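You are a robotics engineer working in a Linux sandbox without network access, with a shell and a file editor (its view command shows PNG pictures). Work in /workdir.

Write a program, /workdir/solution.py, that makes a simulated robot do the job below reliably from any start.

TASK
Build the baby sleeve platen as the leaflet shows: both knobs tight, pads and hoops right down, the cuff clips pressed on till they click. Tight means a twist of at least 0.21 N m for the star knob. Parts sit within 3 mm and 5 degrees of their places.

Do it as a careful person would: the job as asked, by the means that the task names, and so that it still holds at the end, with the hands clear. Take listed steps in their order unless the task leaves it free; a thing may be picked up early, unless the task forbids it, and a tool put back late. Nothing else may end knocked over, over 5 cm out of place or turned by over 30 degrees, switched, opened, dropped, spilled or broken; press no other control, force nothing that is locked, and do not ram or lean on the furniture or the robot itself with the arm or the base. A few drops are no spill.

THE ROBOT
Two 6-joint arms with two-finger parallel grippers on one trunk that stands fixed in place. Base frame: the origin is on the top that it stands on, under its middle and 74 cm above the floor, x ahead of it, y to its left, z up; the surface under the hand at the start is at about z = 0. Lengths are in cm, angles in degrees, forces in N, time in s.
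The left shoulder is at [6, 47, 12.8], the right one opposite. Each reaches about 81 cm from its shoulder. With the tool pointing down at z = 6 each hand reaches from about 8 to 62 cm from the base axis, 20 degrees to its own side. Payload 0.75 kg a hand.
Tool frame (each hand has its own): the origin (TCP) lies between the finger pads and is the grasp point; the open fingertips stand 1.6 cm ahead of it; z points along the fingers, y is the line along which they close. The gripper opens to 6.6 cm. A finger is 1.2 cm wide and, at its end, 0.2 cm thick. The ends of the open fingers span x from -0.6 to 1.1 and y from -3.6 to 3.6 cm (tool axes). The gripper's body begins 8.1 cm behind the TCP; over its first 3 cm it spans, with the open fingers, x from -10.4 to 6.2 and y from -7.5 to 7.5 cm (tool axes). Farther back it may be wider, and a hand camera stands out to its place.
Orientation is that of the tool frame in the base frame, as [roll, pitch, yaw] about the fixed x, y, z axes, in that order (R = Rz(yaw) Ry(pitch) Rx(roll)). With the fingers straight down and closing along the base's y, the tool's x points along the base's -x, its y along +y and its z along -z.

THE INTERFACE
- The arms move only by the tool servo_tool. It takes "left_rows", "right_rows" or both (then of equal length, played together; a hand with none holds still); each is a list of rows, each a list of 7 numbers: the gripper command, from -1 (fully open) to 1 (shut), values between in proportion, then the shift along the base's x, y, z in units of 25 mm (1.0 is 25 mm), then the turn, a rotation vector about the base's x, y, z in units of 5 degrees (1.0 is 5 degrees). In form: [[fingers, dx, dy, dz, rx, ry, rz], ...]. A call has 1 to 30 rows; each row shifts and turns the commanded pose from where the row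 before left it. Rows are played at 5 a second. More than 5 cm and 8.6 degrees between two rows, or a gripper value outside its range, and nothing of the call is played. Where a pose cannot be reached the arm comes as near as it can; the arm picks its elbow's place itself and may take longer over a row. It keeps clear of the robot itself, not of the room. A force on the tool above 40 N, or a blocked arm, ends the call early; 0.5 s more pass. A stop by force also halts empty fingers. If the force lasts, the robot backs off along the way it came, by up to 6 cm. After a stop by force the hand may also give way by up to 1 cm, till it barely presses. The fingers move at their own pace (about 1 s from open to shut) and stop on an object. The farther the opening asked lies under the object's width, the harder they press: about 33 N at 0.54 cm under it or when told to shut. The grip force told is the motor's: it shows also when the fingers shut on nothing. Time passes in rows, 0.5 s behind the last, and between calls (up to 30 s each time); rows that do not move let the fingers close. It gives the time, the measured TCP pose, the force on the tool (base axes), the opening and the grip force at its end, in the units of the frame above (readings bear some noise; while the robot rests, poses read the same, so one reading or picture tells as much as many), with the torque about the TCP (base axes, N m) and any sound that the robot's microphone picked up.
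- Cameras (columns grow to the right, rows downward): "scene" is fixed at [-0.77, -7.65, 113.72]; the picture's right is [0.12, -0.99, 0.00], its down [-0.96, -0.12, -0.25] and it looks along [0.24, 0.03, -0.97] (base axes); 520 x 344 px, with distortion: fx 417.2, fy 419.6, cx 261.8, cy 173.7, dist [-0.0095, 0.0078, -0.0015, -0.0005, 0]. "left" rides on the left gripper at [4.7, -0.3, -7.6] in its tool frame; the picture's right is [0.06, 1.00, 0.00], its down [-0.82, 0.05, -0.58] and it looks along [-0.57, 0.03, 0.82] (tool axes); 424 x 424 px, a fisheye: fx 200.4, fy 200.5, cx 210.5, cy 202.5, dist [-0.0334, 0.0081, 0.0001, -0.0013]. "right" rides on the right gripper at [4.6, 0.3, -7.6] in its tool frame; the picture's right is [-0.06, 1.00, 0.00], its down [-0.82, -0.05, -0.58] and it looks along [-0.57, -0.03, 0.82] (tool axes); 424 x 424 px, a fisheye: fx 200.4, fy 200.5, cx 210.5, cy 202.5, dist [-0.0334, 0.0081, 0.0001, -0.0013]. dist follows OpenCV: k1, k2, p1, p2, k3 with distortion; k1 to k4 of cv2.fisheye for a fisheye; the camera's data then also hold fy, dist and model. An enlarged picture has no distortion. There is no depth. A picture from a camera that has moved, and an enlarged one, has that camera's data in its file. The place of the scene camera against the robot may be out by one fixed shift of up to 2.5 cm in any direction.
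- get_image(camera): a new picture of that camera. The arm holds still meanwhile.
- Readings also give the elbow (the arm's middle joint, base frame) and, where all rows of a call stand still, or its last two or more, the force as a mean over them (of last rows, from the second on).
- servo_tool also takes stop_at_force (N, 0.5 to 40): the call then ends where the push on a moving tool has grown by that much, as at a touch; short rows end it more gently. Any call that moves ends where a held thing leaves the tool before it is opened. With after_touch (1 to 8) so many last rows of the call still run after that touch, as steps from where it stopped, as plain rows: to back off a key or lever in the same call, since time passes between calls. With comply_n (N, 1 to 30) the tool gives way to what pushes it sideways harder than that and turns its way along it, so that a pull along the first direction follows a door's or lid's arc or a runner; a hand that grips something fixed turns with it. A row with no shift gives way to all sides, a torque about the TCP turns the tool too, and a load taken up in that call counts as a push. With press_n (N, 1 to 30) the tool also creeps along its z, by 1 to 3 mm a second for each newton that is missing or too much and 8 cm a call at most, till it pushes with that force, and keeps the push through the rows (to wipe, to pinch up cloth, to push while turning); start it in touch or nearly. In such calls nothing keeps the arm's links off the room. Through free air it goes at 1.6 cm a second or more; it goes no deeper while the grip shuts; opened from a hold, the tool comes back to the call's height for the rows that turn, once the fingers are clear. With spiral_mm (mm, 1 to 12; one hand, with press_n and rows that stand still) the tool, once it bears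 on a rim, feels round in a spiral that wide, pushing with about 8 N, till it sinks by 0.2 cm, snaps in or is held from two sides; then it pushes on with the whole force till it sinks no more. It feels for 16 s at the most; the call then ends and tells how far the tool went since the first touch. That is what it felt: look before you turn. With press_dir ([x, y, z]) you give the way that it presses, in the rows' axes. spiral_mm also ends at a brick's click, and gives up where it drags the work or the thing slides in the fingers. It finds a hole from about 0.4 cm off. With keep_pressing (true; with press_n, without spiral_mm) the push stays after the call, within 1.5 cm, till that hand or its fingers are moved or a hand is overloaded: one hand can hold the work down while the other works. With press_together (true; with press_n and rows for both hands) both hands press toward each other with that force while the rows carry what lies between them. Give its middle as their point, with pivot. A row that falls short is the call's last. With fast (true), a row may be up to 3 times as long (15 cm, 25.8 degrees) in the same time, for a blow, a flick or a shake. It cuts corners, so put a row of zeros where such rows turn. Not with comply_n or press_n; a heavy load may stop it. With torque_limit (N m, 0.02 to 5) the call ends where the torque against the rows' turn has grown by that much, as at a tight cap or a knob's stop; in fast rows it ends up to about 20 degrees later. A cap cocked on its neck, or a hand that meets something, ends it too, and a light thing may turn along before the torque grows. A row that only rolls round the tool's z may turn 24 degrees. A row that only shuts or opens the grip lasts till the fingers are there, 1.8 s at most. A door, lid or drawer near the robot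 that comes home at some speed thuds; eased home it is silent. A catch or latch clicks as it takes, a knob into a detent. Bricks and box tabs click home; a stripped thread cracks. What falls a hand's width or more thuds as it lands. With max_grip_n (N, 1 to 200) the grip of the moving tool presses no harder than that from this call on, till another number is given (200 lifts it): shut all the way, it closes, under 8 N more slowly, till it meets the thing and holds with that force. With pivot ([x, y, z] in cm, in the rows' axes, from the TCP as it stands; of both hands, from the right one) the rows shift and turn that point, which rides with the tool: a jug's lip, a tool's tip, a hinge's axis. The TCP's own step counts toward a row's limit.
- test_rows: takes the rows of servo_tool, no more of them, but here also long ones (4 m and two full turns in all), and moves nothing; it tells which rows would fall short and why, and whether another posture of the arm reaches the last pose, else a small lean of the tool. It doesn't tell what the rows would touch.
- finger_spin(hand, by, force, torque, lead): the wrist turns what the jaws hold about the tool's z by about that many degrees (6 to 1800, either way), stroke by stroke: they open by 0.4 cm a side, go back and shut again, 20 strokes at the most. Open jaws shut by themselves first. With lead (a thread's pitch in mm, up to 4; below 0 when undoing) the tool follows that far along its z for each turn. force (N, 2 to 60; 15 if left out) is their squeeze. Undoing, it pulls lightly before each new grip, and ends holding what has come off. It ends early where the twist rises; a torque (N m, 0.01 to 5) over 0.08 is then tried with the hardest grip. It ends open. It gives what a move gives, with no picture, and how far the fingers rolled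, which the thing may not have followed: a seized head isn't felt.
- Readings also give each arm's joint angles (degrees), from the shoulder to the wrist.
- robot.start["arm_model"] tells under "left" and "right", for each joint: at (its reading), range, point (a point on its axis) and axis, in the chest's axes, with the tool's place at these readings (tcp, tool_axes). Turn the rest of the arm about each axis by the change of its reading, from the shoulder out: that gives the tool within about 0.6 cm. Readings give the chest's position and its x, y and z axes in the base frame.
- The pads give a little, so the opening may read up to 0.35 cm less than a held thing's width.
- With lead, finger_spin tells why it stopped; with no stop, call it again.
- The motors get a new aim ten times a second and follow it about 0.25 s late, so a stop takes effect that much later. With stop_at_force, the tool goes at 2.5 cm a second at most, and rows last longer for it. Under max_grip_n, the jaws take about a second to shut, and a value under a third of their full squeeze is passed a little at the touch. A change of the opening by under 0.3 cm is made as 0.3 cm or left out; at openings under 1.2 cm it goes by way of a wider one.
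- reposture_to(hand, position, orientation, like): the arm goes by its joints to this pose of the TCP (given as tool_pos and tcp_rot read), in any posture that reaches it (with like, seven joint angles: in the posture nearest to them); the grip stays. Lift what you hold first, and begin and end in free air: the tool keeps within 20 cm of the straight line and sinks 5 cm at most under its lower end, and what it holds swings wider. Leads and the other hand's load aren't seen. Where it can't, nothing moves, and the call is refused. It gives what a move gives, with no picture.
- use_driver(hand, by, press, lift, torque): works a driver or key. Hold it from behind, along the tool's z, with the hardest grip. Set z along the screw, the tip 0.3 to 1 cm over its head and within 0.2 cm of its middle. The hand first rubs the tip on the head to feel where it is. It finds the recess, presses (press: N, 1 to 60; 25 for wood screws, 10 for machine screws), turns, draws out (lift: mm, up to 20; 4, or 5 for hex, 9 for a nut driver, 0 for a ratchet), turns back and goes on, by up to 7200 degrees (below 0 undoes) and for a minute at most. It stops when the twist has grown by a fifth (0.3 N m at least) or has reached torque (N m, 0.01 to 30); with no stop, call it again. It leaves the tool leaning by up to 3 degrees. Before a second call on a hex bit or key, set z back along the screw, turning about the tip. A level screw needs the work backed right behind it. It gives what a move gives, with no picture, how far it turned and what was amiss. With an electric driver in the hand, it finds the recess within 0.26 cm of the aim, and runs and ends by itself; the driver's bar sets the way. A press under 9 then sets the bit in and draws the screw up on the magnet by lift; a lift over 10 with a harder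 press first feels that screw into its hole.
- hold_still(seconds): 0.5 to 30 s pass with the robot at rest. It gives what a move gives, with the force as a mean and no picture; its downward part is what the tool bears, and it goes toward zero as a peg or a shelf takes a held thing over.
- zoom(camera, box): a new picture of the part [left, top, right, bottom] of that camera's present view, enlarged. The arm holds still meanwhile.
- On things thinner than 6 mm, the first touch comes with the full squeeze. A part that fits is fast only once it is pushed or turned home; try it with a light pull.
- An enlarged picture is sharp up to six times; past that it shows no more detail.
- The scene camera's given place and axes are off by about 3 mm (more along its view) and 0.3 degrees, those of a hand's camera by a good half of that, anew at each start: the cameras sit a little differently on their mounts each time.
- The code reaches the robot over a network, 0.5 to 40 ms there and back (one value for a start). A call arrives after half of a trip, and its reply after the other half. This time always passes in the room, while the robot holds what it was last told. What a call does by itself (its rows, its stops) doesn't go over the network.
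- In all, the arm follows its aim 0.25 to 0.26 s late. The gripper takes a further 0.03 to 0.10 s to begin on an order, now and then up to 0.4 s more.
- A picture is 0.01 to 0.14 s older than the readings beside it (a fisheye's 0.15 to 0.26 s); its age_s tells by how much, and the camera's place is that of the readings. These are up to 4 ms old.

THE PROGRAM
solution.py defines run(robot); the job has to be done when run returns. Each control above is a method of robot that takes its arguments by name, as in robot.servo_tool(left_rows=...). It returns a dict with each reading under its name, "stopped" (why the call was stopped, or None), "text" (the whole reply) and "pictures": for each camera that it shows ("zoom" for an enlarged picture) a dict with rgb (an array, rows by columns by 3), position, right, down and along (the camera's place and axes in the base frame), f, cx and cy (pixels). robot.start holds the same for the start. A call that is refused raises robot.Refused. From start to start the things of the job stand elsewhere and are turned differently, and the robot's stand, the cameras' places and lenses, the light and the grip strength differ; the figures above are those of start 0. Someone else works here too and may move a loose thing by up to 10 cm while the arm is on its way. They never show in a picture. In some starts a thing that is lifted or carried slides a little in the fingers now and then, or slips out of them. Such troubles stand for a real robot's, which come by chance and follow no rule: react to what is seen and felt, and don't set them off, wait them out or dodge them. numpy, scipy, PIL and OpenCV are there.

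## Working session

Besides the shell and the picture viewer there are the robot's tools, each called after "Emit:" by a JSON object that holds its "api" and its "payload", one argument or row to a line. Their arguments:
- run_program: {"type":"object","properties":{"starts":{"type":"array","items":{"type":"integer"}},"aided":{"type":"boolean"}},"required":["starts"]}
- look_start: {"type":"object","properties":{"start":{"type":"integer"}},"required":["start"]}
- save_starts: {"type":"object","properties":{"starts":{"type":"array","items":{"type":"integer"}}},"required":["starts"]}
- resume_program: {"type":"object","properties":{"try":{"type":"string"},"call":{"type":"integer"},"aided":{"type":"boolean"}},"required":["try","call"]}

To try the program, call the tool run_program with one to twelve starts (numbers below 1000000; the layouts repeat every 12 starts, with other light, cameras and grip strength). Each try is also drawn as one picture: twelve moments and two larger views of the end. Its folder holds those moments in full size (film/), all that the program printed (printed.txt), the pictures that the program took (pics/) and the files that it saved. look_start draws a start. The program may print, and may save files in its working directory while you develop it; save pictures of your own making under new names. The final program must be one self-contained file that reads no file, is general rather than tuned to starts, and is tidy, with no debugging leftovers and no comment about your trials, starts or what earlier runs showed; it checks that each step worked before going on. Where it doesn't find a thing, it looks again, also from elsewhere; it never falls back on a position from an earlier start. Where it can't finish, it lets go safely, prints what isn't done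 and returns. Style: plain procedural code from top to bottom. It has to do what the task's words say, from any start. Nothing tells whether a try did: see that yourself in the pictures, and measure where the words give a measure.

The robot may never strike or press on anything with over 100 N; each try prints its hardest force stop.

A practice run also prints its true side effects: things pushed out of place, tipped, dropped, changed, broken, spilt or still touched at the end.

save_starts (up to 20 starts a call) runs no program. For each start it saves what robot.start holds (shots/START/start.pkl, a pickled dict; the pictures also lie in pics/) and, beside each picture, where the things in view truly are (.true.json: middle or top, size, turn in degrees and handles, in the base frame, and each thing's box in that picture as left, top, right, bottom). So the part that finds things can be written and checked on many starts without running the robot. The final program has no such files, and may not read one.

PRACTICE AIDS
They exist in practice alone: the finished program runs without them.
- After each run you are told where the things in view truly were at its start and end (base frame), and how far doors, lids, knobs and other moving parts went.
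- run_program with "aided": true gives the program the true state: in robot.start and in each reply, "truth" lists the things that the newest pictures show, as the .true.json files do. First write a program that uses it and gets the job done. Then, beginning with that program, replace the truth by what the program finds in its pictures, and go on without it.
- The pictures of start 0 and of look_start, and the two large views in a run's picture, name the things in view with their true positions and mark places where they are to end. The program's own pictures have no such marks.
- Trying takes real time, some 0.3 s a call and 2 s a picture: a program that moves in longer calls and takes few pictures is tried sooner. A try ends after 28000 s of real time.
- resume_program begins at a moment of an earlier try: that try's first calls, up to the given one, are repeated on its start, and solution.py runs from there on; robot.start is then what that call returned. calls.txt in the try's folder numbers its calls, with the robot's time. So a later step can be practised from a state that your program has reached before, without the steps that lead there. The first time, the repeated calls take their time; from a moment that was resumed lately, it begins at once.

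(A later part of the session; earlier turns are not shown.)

```bash
cd /workdir; ls; ls src dev; wc -l src/*; cat build.sh; cat src/00_head.py src/10_shapes.py
```

```text
__pycache__
brief.sh
build.sh
dev
ev.sh
m.png
m2.png
m_det.png
m_scene.png
mont.py
pics
pl.sh
runs
seg.sh
shots
solution.py
src
start0
dev:
_all.py
b_knob.py
b_pad.py
b_pad2.py
baseT.pkl
bedT.pkl
bundle.py
c0.py
e1.py
e10.py
e11.py
e12.py
e13.py
e14.py
e15.py
e16.py
e17.py
e18.py
e2.py
e3.py
e4.py
e5.py
e6.py
e7.py
e8.py
ed.py
explib.py
g_base.py
g_fing.py
g_fing2.py
g_parts.py
geo0.py
gl.py
hook.py
k0.py
mark.py
ov0.py
ov1.py
p1.py
p2.py
p3.py
p4.py
sim.py
src_ctx3
src_ctx4
src_ctx5
state.py
t1.py
t2.py
t3.py
t4.py
t5.py
t_find.py
t_holes.py
t_k.py
t_stud0.png
t_stud1.png
t_wall.py
t_wall2.py
v.py
why.py
xl.py

src:
00_head.py
10_shapes.py
20_vision.py
30_arm.py
40_world.py
50_look.py
60_plan.py
70_act.py
80_job.py
    81 src/00_head.py
   173 src/10_shapes.py
   324 src/20_vision.py
   281 src/30_arm.py
   201 src/40_world.py
   325 src/50_look.py
   347 src/60_plan.py
   362 src/70_act.py
    81 src/80_job.py
  2175 total
#!/bin/bash
# build.sh devfile : dev build;  build.sh : final build
cd /workdir
if [ -n "$1" ]; then cat src/[0-9]*.py dev/hook.py "$@" > solution.py; else cat src/[0-9]*.py | grep -v '# dev$' > solution.py; fi
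python3 -m py_compile solution.py && python3 -m pyflakes solution.py 2>/dev/null; wc -l solution.py
"""Build the baby sleeve platen.

The scene camera finds the parts; the hand cameras then measure every part, and the
place it goes to, by fitting its known edges.  Lengths are in cm, angles in degrees.
A pose is a 4 x 4 matrix; a part's own frame has its origin in the middle of its
underside, and x along its length.
"""
import functools
import itertools

import cv2
import numpy as np
from scipy.ndimage import gaussian_filter1d
from scipy.spatial.transform import Rotation


# ---------------------------------------------------------------- poses

def unit(v):
    return v / (np.linalg.norm(v, axis=-1, keepdims=True) + 1e-12)


def turn(vector):
    """Rotation matrix of a rotation vector in degrees."""
    return cv2.Rodrigues(np.radians(np.asarray(vector, float)))[0]


def pose(x=0.0, y=0.0, z=0.0, yaw=0.0, pitch=0.0, roll=0.0):
    T = np.eye(4)
    T[:3, :3] = turn([0, 0, yaw]) @ turn([0, pitch, 0]) @ turn([roll, 0, 0])
    T[:3, 3] = x, y, z
    return T


def inv(T):
    S = np.eye(4)
    S[:3, :3] = T[:3, :3].T
    S[:3, 3] = -S[:3, :3] @ T[:3, 3]
    return S


def apply(T, points):
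    return np.asarray(points, float) @ T[:3, :3].T + T[:3, 3]


def moved(T, step):
    """T shifted by step[:3] and turned about its own origin by step[3:] (base axes)."""
    S = T.copy()
    S[:3, :3] = turn(step[3:6]) @ T[:3, :3]
    S[:3, 3] += step[:3]
    return S


def raised(T, height):
    return moved(T, np.array([0, 0, height, 0, 0, 0.0]))


def gap(T, S):
    """The step that takes T to S."""
    angle = Rotation.from_matrix(S[:3, :3] @ T[:3, :3].T).as_rotvec(degrees=True)
    return np.r_[S[:3, 3] - T[:3, 3], angle]


def heading(T):
    return np.degrees(np.arctan2(T[1, 0], T[0, 0]))


def lean(T):
    return np.degrees(np.arccos(np.clip(T[2, 2], -1, 1)))


def size(v):
    return float(np.linalg.norm(v))


def spread(*deviations, axes=np.eye(4)):
    """Covariance of a step with these deviations along and about the axes of a pose."""
    scaled = np.kron(np.eye(2), axes[:3, :3]) * deviations
    return scaled @ scaled.T


# ---------------------------------------------------------------- shapes
# An edge point is a row: place, tangent, the normals of its two faces, and its sort.
# OUTLINE points count only where the part ends against what lies behind it, FACE
# points whenever their first face is seen.  POST and DETAIL are the same two without
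# a telling colour.

OUTLINE, FACE, POST, DETAIL = range(4)
UP, DOWN = (0, 0, 1), (0, 0, -1)


def line(a, b, face, other, sort, step=0.3):
    a, b = np.array(a, float), np.array(b, float)
    n = max(1, round(size(b - a) / step))
    along = (np.arange(n)[:, None] + 0.5) / n
    return np.hstack([a + (b - a) * along, np.tile([*unit(b - a), *face, *other, sort], (n, 1))])


def loop(corners, z, sort, face=UP, step=0.3, bevel=0.0):
    """Level edges through the corners, with the material on their left; bevel leans their first face outward."""
    edges = []
    for a, b in zip(corners, np.roll(corners, -1, 0)):
        side = unit(np.array([b[1] - a[1], a[0] - b[0], 0]))
        edges.append(line((*a, z), (*b, z), unit(face + bevel * side), side, sort, step))
    return np.vstack(edges)


def oblong(x0, x1, half, radius=0.0, radius_low=None):
    """Corners of a rounded rectangle, anticlockwise."""
    low = radius if radius_low is None else radius_low
    corners = []
    for k, (x, y, r) in enumerate([(x1, half, radius), (x0, half, low), (x0, -half, low), (x1, -half, radius)]):
        middle = np.array([x - r * (1 if k in (0, 3) else -1), y - r * np.sign(y)])
        for a in np.radians(90 * k + np.linspace(0, 90, 5 if r else 1)):
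            corners.append(middle + r * np.array([np.cos(a), np.sin(a)]))
    return np.array(corners)


def ring(x, y, radius, n=14):
    a = np.arange(n) * 2 * np.pi / n
    return np.c_[x + radius * np.cos(a), y + radius * np.sin(a)]


def circle(x, y, z, radius, sort=DETAIL, face=UP, n=14):
    return loop(ring(x, y, radius / np.cos(np.pi / n), n), z, sort, face, step=9)


def uprights(corners, z0, z1, sort=OUTLINE, step=0.3):
    sides = np.roll(corners, -1, 0) - corners
    normals = unit(np.c_[sides[:, 1], -sides[:, 0], np.zeros(len(sides))])
    return np.vstack([line((*c, z0), (*c, z1), n, m, sort, step)
                      for c, n, m in zip(corners, normals, np.roll(normals, 1, 0))])


def prism(corners, z0, z1):
    return np.vstack([loop(corners, z1, OUTLINE), loop(corners, z0, OUTLINE, DOWN), uprights(corners, z0, z1)])


def block(x0, x1, y0, y1, z0, z1):
    """A convex solid as rows (normal, offset): inside is normal . p <= offset."""
    return np.c_[np.vstack([np.eye(3), -np.eye(3)]), [x1, y1, z1, -x0, -y0, -z0]]


def placed(solids, T, margin=0.0):
    normals = solids[..., :3] @ T[:3, :3].T
    return np.concatenate([normals, (solids[..., 3] + normals @ T[:3, 3] + margin)[..., None]], -1)


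def distances(points, solids):
    """For each point, about how far it is from the nearest solid; negative inside one."""
    planes = np.reshape(solids, (-1, 4)).astype(np.float32)
    flat = np.reshape(points, (-1, 3)).astype(np.float32)
    beyond = (planes[:, :3] @ flat.T - planes[:, 3:]).reshape(-1, 6, len(flat))
    return beyond.max(1).min(0, initial=99).reshape(np.shape(points)[:-1])


def lattice(box, step):
    """Points that fill a box, its corners among them."""
    axes = [np.linspace(a, b, int(np.ceil((b - a) / step)) + 1) for a, b in np.reshape(box, (3, 2))]
    return np.array(list(itertools.product(*axes)))


def shape(colour, edges, boxes, rests=(), symmetry=1, solids=None):
    """A kind of part: its edges, the boxes that fill it, and the poses in which it can lie."""
    return dict(colour=colour, edges=np.vstack(edges), boxes=np.array(boxes, float), symmetry=symmetry,
                solids=np.array(solids or [block(*box) for box in boxes]), rests=[pose(), *rests],
                hull=np.vstack([lattice(box, 2.7) for box in boxes]))


def star(radius):
    a = np.arange(40) * np.pi / 20
    return (radius + 0.1 * np.cos(5 * a))[:, None] * np.c_[np.cos(a), np.sin(a)]


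def finger_corner(side, across, outer, back, opening):
    """A point on one of a finger's four long edges, so far back from its tip (tool frame)."""
    x = 0.855 + 0.236 * back if across > 0 else -0.132 - 0.254 * back
    y = 0.176 + 0.305 * back if outer > 0 else 0.044 * back
    return np.array([x, side * (opening / 2 + y), TIP - back])


def finger_edges(side):
    """Outline edges of the end of an open finger."""
    def at(across, outer, back):
        return finger_corner(side, across, outer, back, OPEN)
    flank = {1: unit(np.array([1, 0, 0.236])), -1: unit(np.array([-1, 0, 0.254]))}
    face = {1: unit(np.array([0, side, 0.305])), -1: unit(np.array([0, -side, -0.044]))}
    return np.vstack([*[line(at(a, b, 0), at(a, b, 3), flank[a], face[b], OUTLINE, 0.2) for a in flank for b in face],
                      line(at(1, -1, 0), at(-1, -1, 0), face[-1], UP, OUTLINE, 0.13)])


def finger_solid(side, opening):
    planes = []
    for normal, corner in (((1, 0, 0.236), (1, 1)), ((-1, 0, 0.254), (-1, 1)), ((0, side, 0.305), (1, 1)),
                           ((0, -side, -0.044), (1, -1)), (UP, (1, 1))):
        normal = unit(np.array(normal, float))
        planes.append([*normal, normal @ finger_corner(side, *corner, 0, opening)])
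    return np.array(planes + [[*DOWN, 7.5]])


TIP, OPEN = 1.6, 6.6                                          # fingertips ahead of the TCP; widest opening
SHEET = (0, -0.94, 0.34)                                      # the way the leaflet faces
PLATE, RISER, BAR = 1.0, 3.0, 1.0                             # heights of parts
BED, FLOOR, RIM = 0.4, 1.2, 1.6                               # of a bed's flange, and its pocket's floor and rim
STUD_X, PIN_X, ROW_Y, STUD_TOP, PIN_TOP = 8.25, 1.95, 4.5, 6.42, 5.03
BED_HOLE, POCKET_X, PEG_X = 11.6, -4.4, 7.9                   # along a bed
ROWS = (ROW_Y, -ROW_Y)
PINS = [(x, y, top) for x, top in ((STUD_X, STUD_TOP), (PIN_X, PIN_TOP)) for y in ROWS]
BED_OUTLINE = np.vstack([[[13.1, -2.6], [13.1, 2.6], [4.31, 2.6]], oblong(-13.1, 4.3, 3.2, 0.52, 1.53), [[4.31, -2.6]]])

SHAPES = {
    'base': shape('blue', [loop(oblong(-10.75, 10.75, 7.5, 1.18), PLATE, FACE),
                           *[circle(x, y, top, 0.19) for x, y, top in PINS],
                           *[circle(PIN_X, y, PIN_TOP - 0.16, 0.3) for y in ROWS],
                           *[uprights(ring(x, y, 0.31, 16), 2.0, top - 0.2, POST) for x, y, top in PINS]],
                  [(-10.75, 10.75, -7.5, 7.5, 0, PLATE),
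                   *[(x - 0.2, x + 0.2, y - 0.2, y + 0.2, PLATE, top - 0.2) for x, y, top in PINS]]),
    'bed': shape('metal', [loop(BED_OUTLINE, BED, FACE), circle(BED_HOLE, 0, BED, 0.37), circle(5.3, 0, BED, 0.37),
                           circle(PEG_X, 1.8, RIM, 0.14), circle(PEG_X, -1.8, RIM, 0.14),
                           loop(oblong(-11.87, 3.07, 1.95, 0.91), RIM, DETAIL, step=0.5),
                           loop(oblong(-11.56, 2.77, 1.665, 0.64)[::-1], RIM, DETAIL, step=0.5)],
                 [(-13.1, 4.3, -3.2, 3.2, 0, BED), (4.3, 13.1, -2.6, 2.6, 0, BED), (-11.7, 2.9, -1.9, 1.9, BED, RIM),
                  (7.75, 8.05, 1.65, 1.95, BED, RIM), (7.75, 8.05, -1.95, -1.65, BED, RIM)]),
    'hoop': shape('metal', [loop(oblong(-8.4, 8.4, 2.9, 1.9), 1.3, FACE),
                            loop(oblong(-7.62, 7.62, 2.115, 1.06)[::-1], 1.15, FACE)],
                  [(-7, 7, 2.2, 2.9, 0, 1.3), (-7, 7, -2.9, -2.2, 0, 1.3),
                   (7.7, 8.4, -1.7, 1.7, 0, 1.3), (-8.4, -7.7, -1.7, 1.7, 0, 1.3)], symmetry=2),
    'riser': shape('black', [prism(oblong(-9.5, 9.5, 1.4), 0, RISER), circle(8.0, 0, RISER, 0.37),
                             circle(1.7, 0, RISER, 0.37)], [(-9.5, 9.5, -1.4, 1.4, 0, RISER)]),
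    'bar': shape('green', [loop(oblong(-6.2, 6.2, 1.19), BAR, FACE), *[circle(x, 0, BAR, 0.38) for x in ROWS]],
                 [(-6.2, 6.2, -1.2, 1.2, 0, BAR)], symmetry=2),
    'pad': shape('red', [loop(oblong(-7, 7, 1.49, 0.56), 0.9, FACE)], [(-7, 7, -1.5, 1.5, 0, 0.9)], symmetry=2),
    'knob': shape('red', [loop(star(1.225), 2.3, DETAIL), loop(star(1.395), 2.08, OUTLINE, bevel=0.8),
                          loop(star(1.395), 1.03, OUTLINE, DOWN), uprights(star(1.395), 1.03, 2.08, step=0.4),
                          circle(0, 0, 0, 0.75, POST, DOWN)],
                  [(-1, 1, -1, 1, 1.0, 2.25), (-0.55, 0.55, -0.55, 0.55, 0, 1.0)], symmetry=5,
                  solids=[placed(block(-1.2, 1.2, -0.5, 0.5, 1.05, 2.15), pose(yaw=yaw)) for yaw in (0, 45, 90, 135)]),
    'clip': shape('yellow', [prism(oblong(-0.8, 0.8, 2.6), 0, 1.6), prism(oblong(-0.38, 0.38, 1.23), 1.6, 2.78),
                             circle(0, 1.8, 0, 0.27, face=DOWN), circle(0, -1.8, 0, 0.27, face=DOWN)],
                  [(-0.8, 0.8, -2.6, 2.6, 0, 1.6), (-0.38, 0.38, -1.23, 1.23, 1.5, 2.78)],
                  rests=[pose(-1.2, 0, 0.8, pitch=90)], symmetry=2),
    'leaflet': shape('metal', [line((-21, 0, 0), (21, 0, 0), SHEET, (0, -0.34, -0.94), FACE, 1.0),
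                               *[line((x, 0, 0), (x, 9.65, 26.5), SHEET, (x / 21, 0, 0), FACE, 1.0) for x in (21, -21)]],
                     [(-21, 21, 0, 3, -0.2, -0.1)],
                     solids=[np.vstack([block(-21, 21, 0, 20, 0, 26.5)[[0, 1, 2, 3, 5]], [*SHEET, 0]])]),
    'fingers': shape('black', [finger_edges(1), finger_edges(-1)], [(0, 0.1, 0, 0.1, -40, -39)]),
}


def corners(kind):
    """The eight corners of each of a part's boxes."""
    return np.array([list(itertools.product(box[:2], box[2:4], box[4:])) for box in SHAPES[kind]['boxes']])
```

```bash
cd /workdir; cat src/20_vision.py src/30_arm.py
```

```text
# ---------------------------------------------------------------- pictures

def project(pic, points):
    d = points - pic['position']
    x, y, z = d @ pic['right'], d @ pic['down'], d @ pic['along']
    k = pic.get('dist')
    if pic.get('model') == 'fisheye':
        r = np.hypot(x, y) + 1e-9
        t = np.arctan2(r, z)
        scale = t * (1 + k[0] * t ** 2 + k[1] * t ** 4 + k[2] * t ** 6 + k[3] * t ** 8) / r
        x, y = x * scale, y * scale
    else:
        z = np.maximum(z, 1e-3)
        x, y = x / z, y / z
        if k is not None:
            r2 = np.minimum(x * x + y * y, 2.0)
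            scale = 1 + k[0] * r2 + k[1] * r2 ** 2 + k[4] * r2 ** 3
            x, y = (x * scale + 2 * k[2] * x * y + k[3] * (r2 + 2 * x * x),
                    y * scale + 2 * k[3] * x * y + k[2] * (r2 + 2 * y * y))
    return np.stack([pic['cx'] + pic['f'] * x, pic['cy'] + pic.get('fy', pic['f']) * y], -1) - 0.5


def in_view(pic, uv, margin=2.0):
    height, width = pic['rgb'].shape[:2]
    u, v = uv[..., 0], uv[..., 1]
    seen = (u > margin) & (u < width - 1 - margin) & (v > margin) & (v < height - 1 - margin)
    if pic.get('model') == 'fisheye':
        seen &= np.hypot(u - pic['cx'], v - pic['cy']) < 0.495 * width - margin
    return seen


def hidden(eye, points, solids):
    """Which points lie behind one of the solids, seen from the eye."""
    if not len(solids) or not len(points):
        return np.zeros(len(points), bool)
    normals = solids[..., :3].reshape(-1, 3)
    room = (solids[..., 3].ravel() - normals @ eye)[None]
    rate = (points - eye) @ normals.T
    rate[np.abs(rate) < 1e-9] = 1e-9
    at = room / rate
    shape = (len(points),) + solids.shape[:2]
    enter = np.where(rate < 0, at, -9.0).reshape(shape).max(2)
    leave = np.where(rate > 0, at, 9.0).reshape(shape).min(2)
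    return (np.maximum(enter, 0) < np.minimum(leave, 1)).any(1)


def table_colour(rgb):
    """Median colour of the teal top in a picture, or None."""
    f = rgb.reshape(-1, 3)[::7].astype(np.float32) + 1
    r, g, b = f.T
    teal = (g > 1.25 * r) & (b > 1.15 * r) & (b < 1.2 * g) & (b > 0.8 * g) & (g > 50)
    return np.median(f[teal], 0) if teal.sum() > 150 else None


def ramp(value, zero, one):
    return np.clip((value - zero) / (one - zero), 0, 1)


def likeness(rgb, colour):
    """How much white-balanced pixels look like the named colour, 0 to 1."""
    logs = np.log(np.maximum(rgb, 0) + 4)
    a, b = logs[..., 0] - logs[..., 1], logs[..., 2] - logs[..., 1]
    if colour == 'blue':
        return ramp(b, 0.12, 0.28) * ramp(a, 0.2, 0.0)
    if colour == 'red':
        return ramp(a, 0.25, 0.55)
    if colour == 'green':
        return ramp(b, -0.18, -0.38) * ramp(a, -0.15, -0.3)
    if colour == 'yellow':
        return ramp(b, -0.45, -0.85) * ramp(a, -0.3, -0.12) * ramp(a, 0.6, 0.4)
    if colour == 'teal':
        return ramp(a, -0.2, -0.33) * ramp(np.abs(b), 0.28, 0.15)
    neutral = ramp(a, -0.32, -0.15) * ramp(a, 0.4, 0.22) * ramp(np.abs(b), 0.36, 0.22)
    if colour == 'black':
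        return np.maximum(neutral * np.maximum(ramp(rgb[..., 1], 105, 80), 0.6 * ramp(rgb[..., 1], 200, 160)), ramp(rgb.max(-1), 65, 50))
    return neutral * ramp(rgb[..., 1], 62, 85)


def balanced(pic, gains, robot=()):
    """The picture with a white-balanced copy of its pixels, and the robot's solids in its way."""
    return dict(pic, img=(pic['rgb'] * gains).astype(np.float32), robot=np.reshape(robot, (-1, 6, 4)))


def white_gains(rgb):
    table = table_colour(rgb)
    return np.ones(3) if table is None else np.array([0.64, 1.0, 1.0]) * table[1] / table


def sample(img, uv):
    uv = uv.astype(np.float32)
    return cv2.remap(img, uv[..., 0], uv[..., 1], cv2.INTER_LINEAR, borderMode=cv2.BORDER_REPLICATE)


# ---------------------------------------------------------------- edge fitting

def seen_edges(pic, shape, T, solids):
    """Indices, places, pixels and outward picture normals of a shape's edge points that are in view."""
    edges, R, eye = shape['edges'], T[:3, :3], pic['position']
    points = apply(T, edges[:, :3])
    to_eye = unit(eye - points)
    first = np.sum(to_eye * (edges[:, 6:9] @ R.T), 1)
    second = np.sum(to_eye * (edges[:, 9:12] @ R.T), 1)
    away = (edges[:, 9:12] + edges[:, 6:9] * (edges[:, 12:13] % 2 == OUTLINE)) @ R.T
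    uv = project(pic, points)
    seen = np.where(edges[:, 12] % 2 == OUTLINE, (first > 0) != (second > 0), first > 0.15)
    seen &= (to_eye @ pic['along'] < -0.3) & in_view(pic, uv, 4)
    outline = seen & (edges[:, 12] == OUTLINE)
    seen[outline] = ~hidden(eye, (points + 0.1 * away - 6 * to_eye)[outline], placed(shape['solids'], T))
    index = np.nonzero(seen)[0]
    index = index[~hidden(eye, points[index], solids)]
    points, uv = points[index], uv[index]
    tangent = unit(project(pic, points + 0.01 * edges[index, 3:6] @ R.T) - uv)
    normal = np.c_[-tangent[:, 1], tangent[:, 0]]
    outward = project(pic, points + 0.01 * away[index]) - uv
    normal *= np.where(np.sum(outward * normal, 1) < 0, -1, 1)[:, None]
    return index, points, uv, normal


def match_edges(pic, shape, T, solids, reach):
    """Search across each visible edge point for the picture's edge, within reach (cm).

    Gives the points' indices, the pixels found, the normals, the pixels per cm, and
    a mask of the points that found an edge."""
    index, points, uv, normal = seen_edges(pic, shape, T, solids)
    if not len(index):
        return index, uv, normal, np.zeros(0), np.zeros(0, bool)
    d = points - pic['position']
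    scale = pic['f'] / (np.linalg.norm(d, axis=1) if pic.get('model') == 'fisheye' else d @ pic['along'])
    span = np.clip(reach * scale, 1.5, 45)[:, None]
    pitch = 0.5 if span.max() < 10 else 1.0
    offsets = np.arange(-np.ceil(span.max()) - 4, np.ceil(span.max()) + 4.1, pitch)
    across = uv[:, None] + offsets[None, :, None] * normal[:, None]
    tangent = np.c_[normal[:, 1], -normal[:, 0]][:, None]
    profile = sum(sample(pic['img'], across + k * tangent) for k in (-1.3, 0, 1.3)) / 3
    slope = np.linalg.norm(gaussian_filter1d(profile, 0.8 / pitch, axis=1, order=1, mode='nearest'), axis=2) / pitch
    own, sorts = likeness(profile, shape['colour']), shape['edges'][index, 12:13]
    lit = own * profile.sum(2)
    lit *= own.max(1, keepdims=True) / (lit.max(1, keepdims=True) + 1e-6)       # a top face is brighter than its sides
    own = np.where(sorts == FACE, lit, own)
    inside, outside = np.roll(own, int(2.5 / pitch), 1), np.roll(own, -int(2.5 / pitch), 1)
    fitting = inside * (1.25 - outside)
    weight = np.where(sorts >= POST, 0.8, fitting)
    peak = (slope >= np.roll(slope, 1, 1)) & (slope > np.roll(slope, -1, 1)) & (np.abs(offsets) <= span)
    score = np.where(peak & (slope > 2.0), np.sqrt(slope), 0) * weight * np.exp(-0.6 * (offsets / span) ** 2)
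    best = np.clip(score.argmax(1), 1, len(offsets) - 2)
    rows = np.arange(len(index))
    before, top, after = (slope[rows, best + k] for k in (-1, 0, 1))
    found = offsets[best] + pitch * np.clip(0.5 * (before - after) / np.minimum(before - 2 * top + after, -1e-6), -1, 1)
    return index, uv + found[:, None] * normal, normal, scale, score[rows, best] > 0.35


def edge_rows(pic, points, found, normal, origin):
    """Residuals (pixels) and their change with a step of the body about the origin."""
    uv = project(pic, points)
    slope = np.stack([np.sum((project(pic, points + 0.001 * e) - uv) * normal, 1) for e in np.eye(3)], 1) / 0.001
    return np.sum((found - uv) * normal, 1), np.hstack([slope, np.radians(np.cross(points - origin, slope))])


def fit_bodies(pics, bodies, start, doubt, blockers, reaches):
    """Pose of a group of bodies, near start with this covariance.

    A body is a list of (kind, pose within the group), and the covariance of its play against
    the group.  Gives the pose, its covariance, the share and the number of the visible edge
    points that agree with it, and the step that each body has made within its play."""
    stiff, blockers = np.linalg.inv(doubt), np.reshape(blockers, (-1, 6, 4))
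    shapes = [(k, SHAPES[kind], S) for k, (body, _) in enumerate(bodies) for kind, S in body]
    plays = np.reshape([play for _, play in bodies], (-1, 6, 6))
    T, steps = start.copy(), np.zeros((len(bodies), 6))
    for reach in reaches:
        own = [placed(shape['solids'], moved(T, steps[k]) @ S, -0.03) for k, shape, S in shapes]
        matches, visible = [], 0
        for pic, (k, shape, S) in itertools.product(pics, shapes):
            solids = np.concatenate([pic['robot'], blockers, *own])
            index, found, normal, scale, ok = match_edges(pic, shape, moved(T, steps[k]) @ S, solids, reach)
            visible += len(index)
            if ok.any():
                matches.append((k, pic, apply(S, shape['edges'][index[ok], :3]), found[ok], normal[ok], scale[ok]))
        if not matches:
            return T, doubt, 0.0, 0, steps
        for tighten in (0.5, 0.3, 0.2, 0.12):
            firmness, pull, count = np.zeros_like(plays), np.zeros_like(steps), 0
            for k, pic, points, found, normal, scale in matches:
                miss, rows = edge_rows(pic, apply(moved(T, steps[k]), points), found, normal, T[:3, 3])
                noise = np.hypot(0.25, 0.008 * scale)
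                width = np.maximum(1.5 * noise, tighten * reach * scale)
                weight = 1 / (1 + (miss / width) ** 2) ** 2 / np.maximum(noise, width / 3) ** 2 / 9
                firmness[k] += rows.T @ (rows * weight[:, None])
                pull[k] += rows.T @ (weight * (miss + rows @ steps[k]))
                count += int(np.sum(np.abs(miss) < np.hypot(0.8, 0.035 * scale)))
            give = np.linalg.inv(np.eye(6) + firmness @ plays)
            firmness, pull = give @ firmness, np.einsum('kij,kj->ki', give, pull)
            info = stiff + firmness.sum(0)
            step = np.linalg.solve(info, pull.sum(0) + stiff @ gap(T, start))
            T, steps = moved(T, step), np.einsum('kij,kj->ki', plays, pull - firmness @ step)
    return T, np.linalg.inv(info), count / visible, count, steps


def fit_pose(pics, shapes, start, doubt, blockers, reaches):
    """The same for one rigid body, without the steps."""
    return fit_bodies(pics, [(shapes, np.zeros((6, 6)))], start, doubt, blockers, reaches)[:4]


# ---------------------------------------------------------------- finding things

GRID = 0.3      # cell size of the views from above


def middle(kind):
    points = corners(kind).reshape(-1, 3)
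    return (points.min(0) + points.max(0)) / 2


def alike(kind, T):
    """The poses in which a part looks just as it does at T."""
    count = SHAPES[kind]['symmetry']
    return [T @ pose(yaw=360 * k / count) for k in range(count)]


def laid(kind, T):
    """The nearest pose in which the part lies on the table."""
    rests = [rest @ pose(yaw=180 * k) for rest in SHAPES[kind]['rests'] for k in range(min(SHAPES[kind]['symmetry'], 2))]
    rest = max(rests, key=lambda R: round(R[2, :3] @ T[2, :3], 6))
    M = T[:3, :3] @ rest[:3, :3].T
    S = pose(yaw=np.degrees(np.arctan2(M[1, 0] - M[0, 1], M[0, 0] + M[1, 1]))) @ rest
    S[:2, 3] += (apply(T, middle(kind)) - apply(S, middle(kind)))[:2]
    return S


def settled(kind, T):
    """The pose of a part that is seen at T: on the table, unless it clearly lies on something."""
    S = laid(kind, T)
    return S if abs(apply(T, middle(kind)) - apply(S, middle(kind)))[2] < 0.45 and size(gap(S, T)[3:]) < 5 else T


def top_view(pics, low, high, height):
    """Colours of a level plane on a grid from low to high (nan where no picture shows it), and the grid."""
    x, y = np.meshgrid(*(np.arange(a, b, GRID) for a, b in zip(low, high)), indexing='ij')
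    points = np.stack([x, y, np.full_like(x, height)], -1)
    view = np.full(points.shape, np.nan, np.float32)
    for pic in pics:
        uv = project(pic, points)
        seen = in_view(pic, uv) & ((points - pic['position']) @ pic['along'] > 1)
        view[seen] = sample(pic['img'], uv)[seen]
    return view, points


def shadow(pic, grid, solids):
    """Which points of a grid the solids hide."""
    coarse = grid[::2, ::2]
    mask = hidden(pic['position'], coarse.reshape(-1, 3), solids).reshape(coarse.shape[:2])
    return mask.repeat(2, 0).repeat(2, 1)[:grid.shape[0], :grid.shape[1]]


def in_sight(pic, kind, T, blockers):
    """The share of a part that a picture shows."""
    points = apply(T, SHAPES[kind]['hull'])
    seen = in_view(pic, project(pic, points)) & ((points - pic['position']) @ pic['along'] > 1)
    return np.mean(seen & ~hidden(pic['position'], points, np.concatenate([pic['robot'], placed(blockers, pose(), -0.1)])))


def stencil(kind, T):
    """Weights for the part's footprint and for a band of ground round it, centred on the origin."""
    outline = apply(T, corners(kind))[..., :2] / GRID
    half = np.ceil(np.abs(outline).max((0, 1)) + 2.2 / GRID).astype(int)
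    inside = np.zeros(2 * half + 1, np.uint8)
    for box in outline:
        cv2.fillConvexPoly(inside, cv2.convexHull(np.round((box + half)[:, ::-1] * 16).astype(np.int32)), 1, shift=4)
    away = cv2.distanceTransform(1 - inside, cv2.DIST_L2, 3) * GRID
    return [(mask / mask.sum()).astype(np.float32) for mask in (inside, (away > 0.7) & (away < 2.0))]


def likely_poses(pics, kind, low, high, taken, count):
    """Poses on the table at which the colours suit the part, best first; taken are other things' solids."""
    shape, height = SHAPES[kind], SHAPES[kind]['boxes'][0, 4:].mean()
    view, points = top_view(pics, low, high, height)
    unknown = ~np.isfinite(view[..., 0]) | shadow(pics[0], points, pics[0]['robot'])
    other = shadow(pics[0], points, taken)
    view = np.nan_to_num(view)
    ground = np.maximum(likeness(view, 'teal'), other)
    maps = [np.where(unknown, 0.4, m).astype(np.float32) for m in (likeness(view, shape['colour']) * ~other, ground)]
    step = np.clip(60 / np.abs(shape['boxes']).max(), 4, 18)
    turns = [pose(yaw=yaw) @ rest for rest in shape['rests'] for yaw in np.arange(0, 360 / shape['symmetry'], step)]
    best, which = np.zeros(other.shape, np.float32), np.zeros(other.shape, int)
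    for k, T in enumerate(turns):
        score = np.prod([cv2.filter2D(m, -1, w, borderType=cv2.BORDER_REPLICATE) for m, w in zip(maps, stencil(kind, T))], 0)
        which[score > best] = k
        best = np.maximum(best, score)
    found = []
    while len(found) < count and best.max() > (0.18 if kind in ('base', 'leaflet') else 0.27):
        i, j = np.unravel_index(best.argmax(), best.shape)
        found.append(pose(*points[i, j, :2]) @ turns[which[i, j]])
        cv2.circle(best, (int(j), int(i)), int(max(2.5, 0.5 * np.abs(shape['boxes']).max()) / GRID), 0, -1)
    return found


def variants(kind, T):
    """Poses that look much like T from above."""
    if kind == 'knob':
        return [T @ pose(yaw=yaw) for yaw in (0, 24, 48)]
    centre, facing = apply(T, middle(kind)), heading(T @ pose(yaw=90)) - 90
    poses = [pose(yaw=facing + yaw) @ rest for rest in SHAPES[kind]['rests'] for yaw in (0, 180)]
    return [pose(*(centre - apply(S, middle(kind)))[:2]) @ S for S in poses]


def overlap(kind, T, solids):
    """Whether a part at T would lie well inside any of the solids."""
    return len(solids) > 0 and distances(apply(T, SHAPES[kind]['hull']), solids).min() < -0.25


def find(pics, kind, low, high, taken, count, doubt):
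    """Poses of up to count parts of a kind that lie on the table between low and high, best first."""
    fits = []
    for T in likely_poses(pics, kind, low, high, taken, count + 2):
        tries = [fit_pose(pics, [(kind, pose())], S, doubt, taken, (1.2, 0.6, 0.3, 0.15, 0.1)) for S in variants(kind, T)]
        T, _, share, number = max(tries, key=lambda fit: fit[2])
        shown = in_sight(pics[0], kind, T, taken)
        print('  find', kind, apply(T, middle(kind)).round(1), round(heading(T)), round(share, 2), number, round(shown, 2))  # dev
        if share > (0.5 if kind == 'leaflet' else 0.65) and number > 20 and shown > 0.6:
            fits.append((share, T))
    found = []
    for _, T in sorted(fits, key=lambda fit: -fit[0]):
        if not any(overlap(kind, T, placed(SHAPES[kind]['solids'], S, 0.4)) for S in found):
            found.append(T)
    return found[:count]
# ---------------------------------------------------------------- arm kinematics
# Joints here are: swing, shoulder, elbow, forearm roll, wrist bend, tool roll.

HANDS = ('left', 'right')
SLACK = np.array([0.25, 0.55, 0.3, 0, 0, 0])     # half the play that friction gives a joint
STIFFNESS = np.array([122, 440, 380, 90, 150, 25.0])      # of the joints, N cm per degree
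INWARD, OUTWARD = 75.6, 50.0                              # how far an arm may swing
TOOL_AXES = np.array([[0.0, 0, 1], [0, 1, 0], [-1, 0, 0]])

now = {}        # the newest readings
arms = {}       # for each hand: its dimensions, commanded joints, grip and load


class Trouble(Exception):
    """A step did not work; the caller may look again and retry."""


def set_up_arm(hand):
    model = now['arm_model'][hand]
    points = np.array(model['point'] + [model['tcp']]) + now['chest position']
    upper = points[3] - points[1]
    outward = np.cross(model['axis'][1], UP)
    side = np.sign(points[1, 1])
    limits = np.array(model['range'])[[0, 1, 3, 4, 5, 6]] + [4.0, -4.0]
    limits[0] = sorted([-INWARD * side, OUTWARD * side])
    limits[2, 0], limits[3], limits[4, 0] = 25, [-80, 80], 8
    arms[hand] = dict(shoulder=points[1], upper=size(upper), fore=size(points[5] - points[3]),
                      tool=size(points[7] - points[5]), side=side, limits=limits, grip=-1.0, load=None,
                      bend=np.degrees(np.arctan2(upper @ outward, upper[2])) - model['at'][1])
    arms[hand].update({'aim': joints(hand), 'calibrated': False, 'fingers found': False, 'lens': now['pictures'][hand],
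                       'camera': inv(read_pose(hand)) @ camera_pose(now['pictures'][hand])})


def about(axis, degrees):
    """Rotation matrices about the x, y or z axis (0, 1, 2) for an array of angles."""
    a = np.radians(degrees)
    i, j = (axis + 1) % 3, (axis + 2) % 3
    R = np.zeros(np.shape(a) + (3, 3))
    R[..., axis, axis] = 1
    R[..., i, i] = R[..., j, j] = np.cos(a)
    R[..., j, i], R[..., i, j] = np.sin(a), -np.sin(a)
    return R


def links(hand, q):
    """Elbow, wrist and tool pose at the joints q (or at an array of them)."""
    arm, q = arms[hand], np.asarray(q, float)
    swing = about(2, q[..., 0])
    elbow = arm['shoulder'] + arm['upper'] * (swing @ about(1, q[..., 1] + arm['bend']))[..., 2]
    fore = swing @ about(1, q[..., 1] + q[..., 2] - 90)
    wrist = elbow + arm['fore'] * fore[..., 0]
    T = np.zeros(q.shape[:-1] + (4, 4))
    T[..., :3, :3] = fore @ about(0, q[..., 3]) @ about(1, q[..., 4]) @ about(0, q[..., 5]) @ TOOL_AXES
    T[..., :3, 3] = wrist + arm['tool'] * T[..., :3, 2]
    T[..., 3, 3] = 1
    return elbow, wrist, T


def forward(hand, q):
    return links(hand, q)[2]


def backward(hand, T):
    """Joints for a tool pose (or an array of them); out of reach, the elbow comes out straight."""
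    arm = arms[hand]
    wrist = T[..., :3, 3] - arm['tool'] * T[..., :3, 2] - arm['shoulder']
    swing = np.degrees(np.arctan2(wrist[..., 1], wrist[..., 0]))
    out, far = np.hypot(wrist[..., 0], wrist[..., 1]), np.linalg.norm(wrist, axis=-1)
    cosine = (far ** 2 - arm['upper'] ** 2 - arm['fore'] ** 2) / (2 * arm['upper'] * arm['fore'])
    fold = np.arccos(np.clip(cosine, -1, 1))
    lead = np.arctan2(arm['fore'] * np.sin(fold), arm['upper'] + arm['fore'] * np.cos(fold))
    shoulder = np.degrees(np.arctan2(out, wrist[..., 2]) - lead) - arm['bend']
    elbow = np.degrees(fold) + arm['bend']
    fore = about(2, swing) @ about(1, shoulder + elbow - 90)
    W = np.swapaxes(fore, -1, -2) @ T[..., :3, :3] @ TOOL_AXES.T
    hand_joints = np.degrees([np.arctan2(W[..., 1, 0], -W[..., 2, 0]), np.arccos(np.clip(W[..., 0, 0], -1, 1)),
                              np.arctan2(W[..., 0, 1], W[..., 0, 2])])
    return np.stack([swing, shoulder, elbow, *hand_joints], -1)


def leeway(hand, q):
    """Degrees left to the nearest joint limit; negative beyond one or out of reach."""
    limits = arms[hand]['limits']
    return np.minimum(q - limits[:, 0], limits[:, 1] - q).min(-1)


def read_pose(hand):
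    roll, pitch, yaw = now[hand + '_tcp_rot']
    return pose(*now[hand + '_tool_pos'], yaw, pitch, roll)


def joints(hand):
    return backward(hand, read_pose(hand))


# ---------------------------------------------------------------- where the arms truly are
# Each arm's errors: its shift against the scene camera (3), the offsets of its joints (6)
# and their sag (4).  A Kalman filter learns them from what the hand cameras see, along
# with how far the platen has been pushed (x, y, yaw).

DOUBT = np.array([0.3, 0.3, 0.4, 1.2, 1.5, 1.5, 2.0, 2.0, 2.0, 0.5, 0.5, 0.5, 0.5])
DRIFT = np.array([0.02, 0.02, 0.02, 0.04, 0.06, 0.06, 0.1, 0.1, 0.1, 0, 0, 0, 0])
belief = {}


def forget_errors():
    shared = np.diag(np.r_[1.5, 1.5, np.zeros(len(DOUBT) - 2)] ** 2)
    doubt = np.kron(np.eye(2), np.diag(DOUBT ** 2)) + np.kron(np.ones((2, 2)), shared)
    belief.update(errors=np.zeros((2, len(DOUBT))), doubt=np.pad(doubt, (0, 3)))


def unsettle(reach):
    """Note that the platen may have been pushed by about so many cm."""
    belief['doubt'][-3:, -3:] += np.diag([reach, reach, 4 * reach]) ** 2


def joint_errors(hand, q, errors):
    elbow, wrist, T = links(hand, q)
    swing = about(2, q[..., 0])
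    out, across, tool = swing[..., 0], swing[..., 1], T[..., :3, 2]
    loads = [np.sum((wrist - arms[hand]['shoulder']) * out, -1) / 15 - 2.7, np.sum((wrist - elbow) * out, -1) / 8 - 3,
             np.sum(tool * across, -1) * 2, np.sum(tool * out, -1) * 2]
    total = np.zeros_like(q) + errors[3:9]
    total[..., 1:5] += np.stack(loads, -1) * errors[9:]
    return total


def where(hand, q, change=0.0):
    """True elbow, wrist and tool pose when the joints read q."""
    errors = belief['errors'][HANDS.index(hand)] + change
    elbow, wrist, T = links(hand, q + joint_errors(hand, q, errors))
    T[..., :3, 3] += errors[:3]
    return elbow + errors[:3], wrist + errors[:3], T


def tool(hand):
    return where(hand, joints(hand))[2]


def solve(hand, T):
    """What the joints must read for the tool to be truly at T."""
    errors = belief['errors'][HANDS.index(hand)]
    true = backward(hand, pose(*-errors[:3]) @ T)
    return true - joint_errors(hand, true - joint_errors(hand, true, errors), errors)


def learn(hand, seen, known, noise, is_platen):
    """Update the errors from a body seen at one pose and known to be at another.

    Gives the step by which the platen seems to have been pushed, or None if the sight isn't credible."""
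    q, index, n = joints(hand), HANDS.index(hand), len(DOUBT)
    in_tool = inv(tool(hand)) @ seen
    slope = np.zeros((6, 2, n))
    slope[:, index] = np.array([gap(seen, where(hand, q, e)[2] @ in_tool) for e in 0.01 * np.eye(n)]).T / 0.01
    level = np.eye(6)[:, [0, 1, 5]]
    slope = np.c_[slope.reshape(6, -1), -level * is_platen]
    drift = np.diag(np.r_[np.kron(np.eye(2)[index], DRIFT ** 2), 0, 0, 0])
    doubt = belief['doubt'] + drift / 2
    miss, weight = gap(seen, known), np.linalg.inv(slope @ doubt @ slope.T + noise)
    print('    surprise', round(miss @ weight @ miss, 1))  # dev
    if miss @ weight @ miss > 36:
        belief['doubt'] = doubt + 6 * drift
        unsettle(0.3 * is_platen)
        return None
    gain = doubt @ slope.T @ weight
    step = gain @ miss
    belief.update(errors=belief['errors'] + step[:-3].reshape(2, n), doubt=doubt - gain @ slope @ doubt)
    return level @ step[-3:]


# ---------------------------------------------------------------- moving

def play(robot, hand, path, rest=1, **options):
    """Command the joints along the path, then rest so many rows.  Tells why it stopped."""
    arm = arms[hand]
    poses = forward(hand, np.vstack([arm['aim'], *path]))
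    rows = [[arm['grip'], *(gap(a, b) / [2.5, 2.5, 2.5, 5, 5, 5]).tolist()] for a, b in zip(poses, poses[1:])]
    rows += [[arm['grip']] + [0.0] * 6] * rest
    for first in range(0, len(rows), 30):
        now.update(robot.servo_tool(**{hand + '_rows': rows[first:first + 30]}, **options))
        if now['stopped']:
            arm['aim'] = joints(hand)
            return now['stopped']
    if len(path):
        arm['aim'] = np.array(path[-1])
    return None


def paced(hand, waypoints, stride):
    """Joint steps through the waypoints that move the tool by at most stride cm, eased at both ends."""
    dense = np.vstack([waypoints[0]] + [np.linspace(a, b, 13)[1:] for a, b in zip(waypoints, waypoints[1:])])
    poses = forward(hand, dense)
    steps = np.array([gap(a, b) for a, b in zip(poses, poses[1:])])
    effort = np.maximum(np.linalg.norm(steps[:, :3], axis=1) / stride, np.linalg.norm(steps[:, 3:], axis=1) / 7.5)
    done = np.r_[0, np.cumsum(effort + 1e-9)]
    n = int(np.ceil(done[-1] + (1.5 if done[-1] > 0.5 else 0)))
    speed = np.minimum(np.minimum(np.arange(n) + 1, n - np.arange(n)) / 2.5, 1)
    marks = np.cumsum(speed) / speed.sum() * done[-1]
    return np.stack([np.interp(marks, done, joint) for joint in dense.T], 1)


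def push(hand):
    return now[hand + '_wrist_force'][2]


def bearing(hand, q, force):
    """How far beyond q the joints must be commanded for the fingertips to push with this force."""
    tips = forward(hand, q + np.vstack([np.zeros(6), 0.01 * np.eye(6)]))[:, :3] @ [0, 0, TIP, 1]
    return np.degrees((tips[1:] - tips[0]) / 0.01) @ force / STIFFNESS


def drive(robot, hand, waypoints, stride=4.0, touch=np.inf, force=(0, 0, 0), wobble=0.0, **options):
    """Take the joints through the waypoints, with the play taken up in the way they go.

    The fingertips push with the force at the end, and swing wobble cm to all sides on the way.
    While the upward force stays under touch, what is left between command and reading
    is friction and sag, and is noted so."""
    arm, start = arms[hand], joints(hand)
    aims = [arm['aim']]
    for a, b in zip([start, *waypoints], waypoints):
        lag = np.sign(b - a) * SLACK * (np.abs(b - a) > 0.05)
        aims.append(b + lag + bearing(hand, b, force))
    path = paced(hand, aims, stride)
    rows = np.arange(len(path))
    swing = np.degrees(wobble / arm['tool']) * np.sin(0.8 * rows) * ramp(rows[::-1], 0, 3)
    path[:, 3:5] += swing[:, None] * np.c_[np.cos(0.21 * rows), np.sin(0.21 * rows)]
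    stopped = play(robot, hand, path, **options)
    if push(hand) < touch and not stopped and not any(force):
        q = joints(hand)
        went = np.abs(q - start) > 0.12
        noted = q + np.where(went, lag, arm['aim'] - q).clip(-SLACK, SLACK)
        trust = np.where((SLACK > 0) | (np.abs(q - start).max() > 3), 1.0, 0.5)
        arm['aim'] = arm['aim'] + trust * (noted - arm['aim'])
    return stopped


def shift(robot, hand, T, stride=2.0, **options):
    """Take the tool to T in a straight line."""
    start = tool(hand)
    step = gap(start, T)
    n = int(max(size(step[:3]) / 2.5, size(step[3:]) / 15)) + 1
    path = solve(hand, np.array([moved(start, step * (k + 1) / n) for k in range(n)]))
    if leeway(hand, path).min() < -3:
        raise Trouble('out of reach')
    return drive(robot, hand, list(path), stride, **options)


def trimmed(hand, T, point):
    """Joints that put a point riding with the tool in its place, without the two stickiest joints moving."""
    q, used = solve(hand, T), [1, 3, 4, 5]
    q[[0, 2]] = joints(hand)[[0, 2]]
    for _ in range(2):
        poses = where(hand, q + np.vstack([np.zeros(6), 0.01 * np.eye(6)[used]]))[2]
        miss = np.array([np.r_[apply(T, point) - apply(S, point), gap(S, T)[5]] for S in poses])
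        q[used] += np.linalg.lstsq((miss[0] - miss[1:]).T / 0.01, miss[0], rcond=0.02)[0]
    return q


def steer(robot, hand, T, point=(0, 0, 0), within=0.07):
    """Take the tool to T in free air, and correct it till the point is within so many cm, sideways."""
    goal = solve(hand, T)
    for _ in range(3):
        if np.abs(joints(hand) - goal)[[0, 2]].max() > 0.3:
            shift(robot, hand, T, rest=0)
    for _ in range(3):
        miss = apply(T, point) - apply(tool(hand), point)
        if size(miss * [1, 1, 0.5]) > within or abs(gap(tool(hand), T)[5]) > 0.4:
            drive(robot, hand, [trimmed(hand, T, point)], rest=0)
    print('    steered', (apply(tool(hand), point) - apply(T, point)).round(2), gap(T, tool(hand))[3:].round(1))  # dev


def roll(robot, hand, angle, step, **options):
    """Turn the tool about its own axis, so many degrees a row."""
    n = int(abs(angle) / step) + 1
    return play(robot, hand, arms[hand]['aim'] + np.outer(np.arange(1, n + 1) / n, [0, 0, 0, 0, 0, angle]), **options)


def set_fingers(robot, hand, opening):
    arms[hand]['grip'] = float(np.clip(1 - 2 * opening / OPEN, -1, 1))
    play(robot, hand, [], rest=2)
    return now[hand + '_grip_width']
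```

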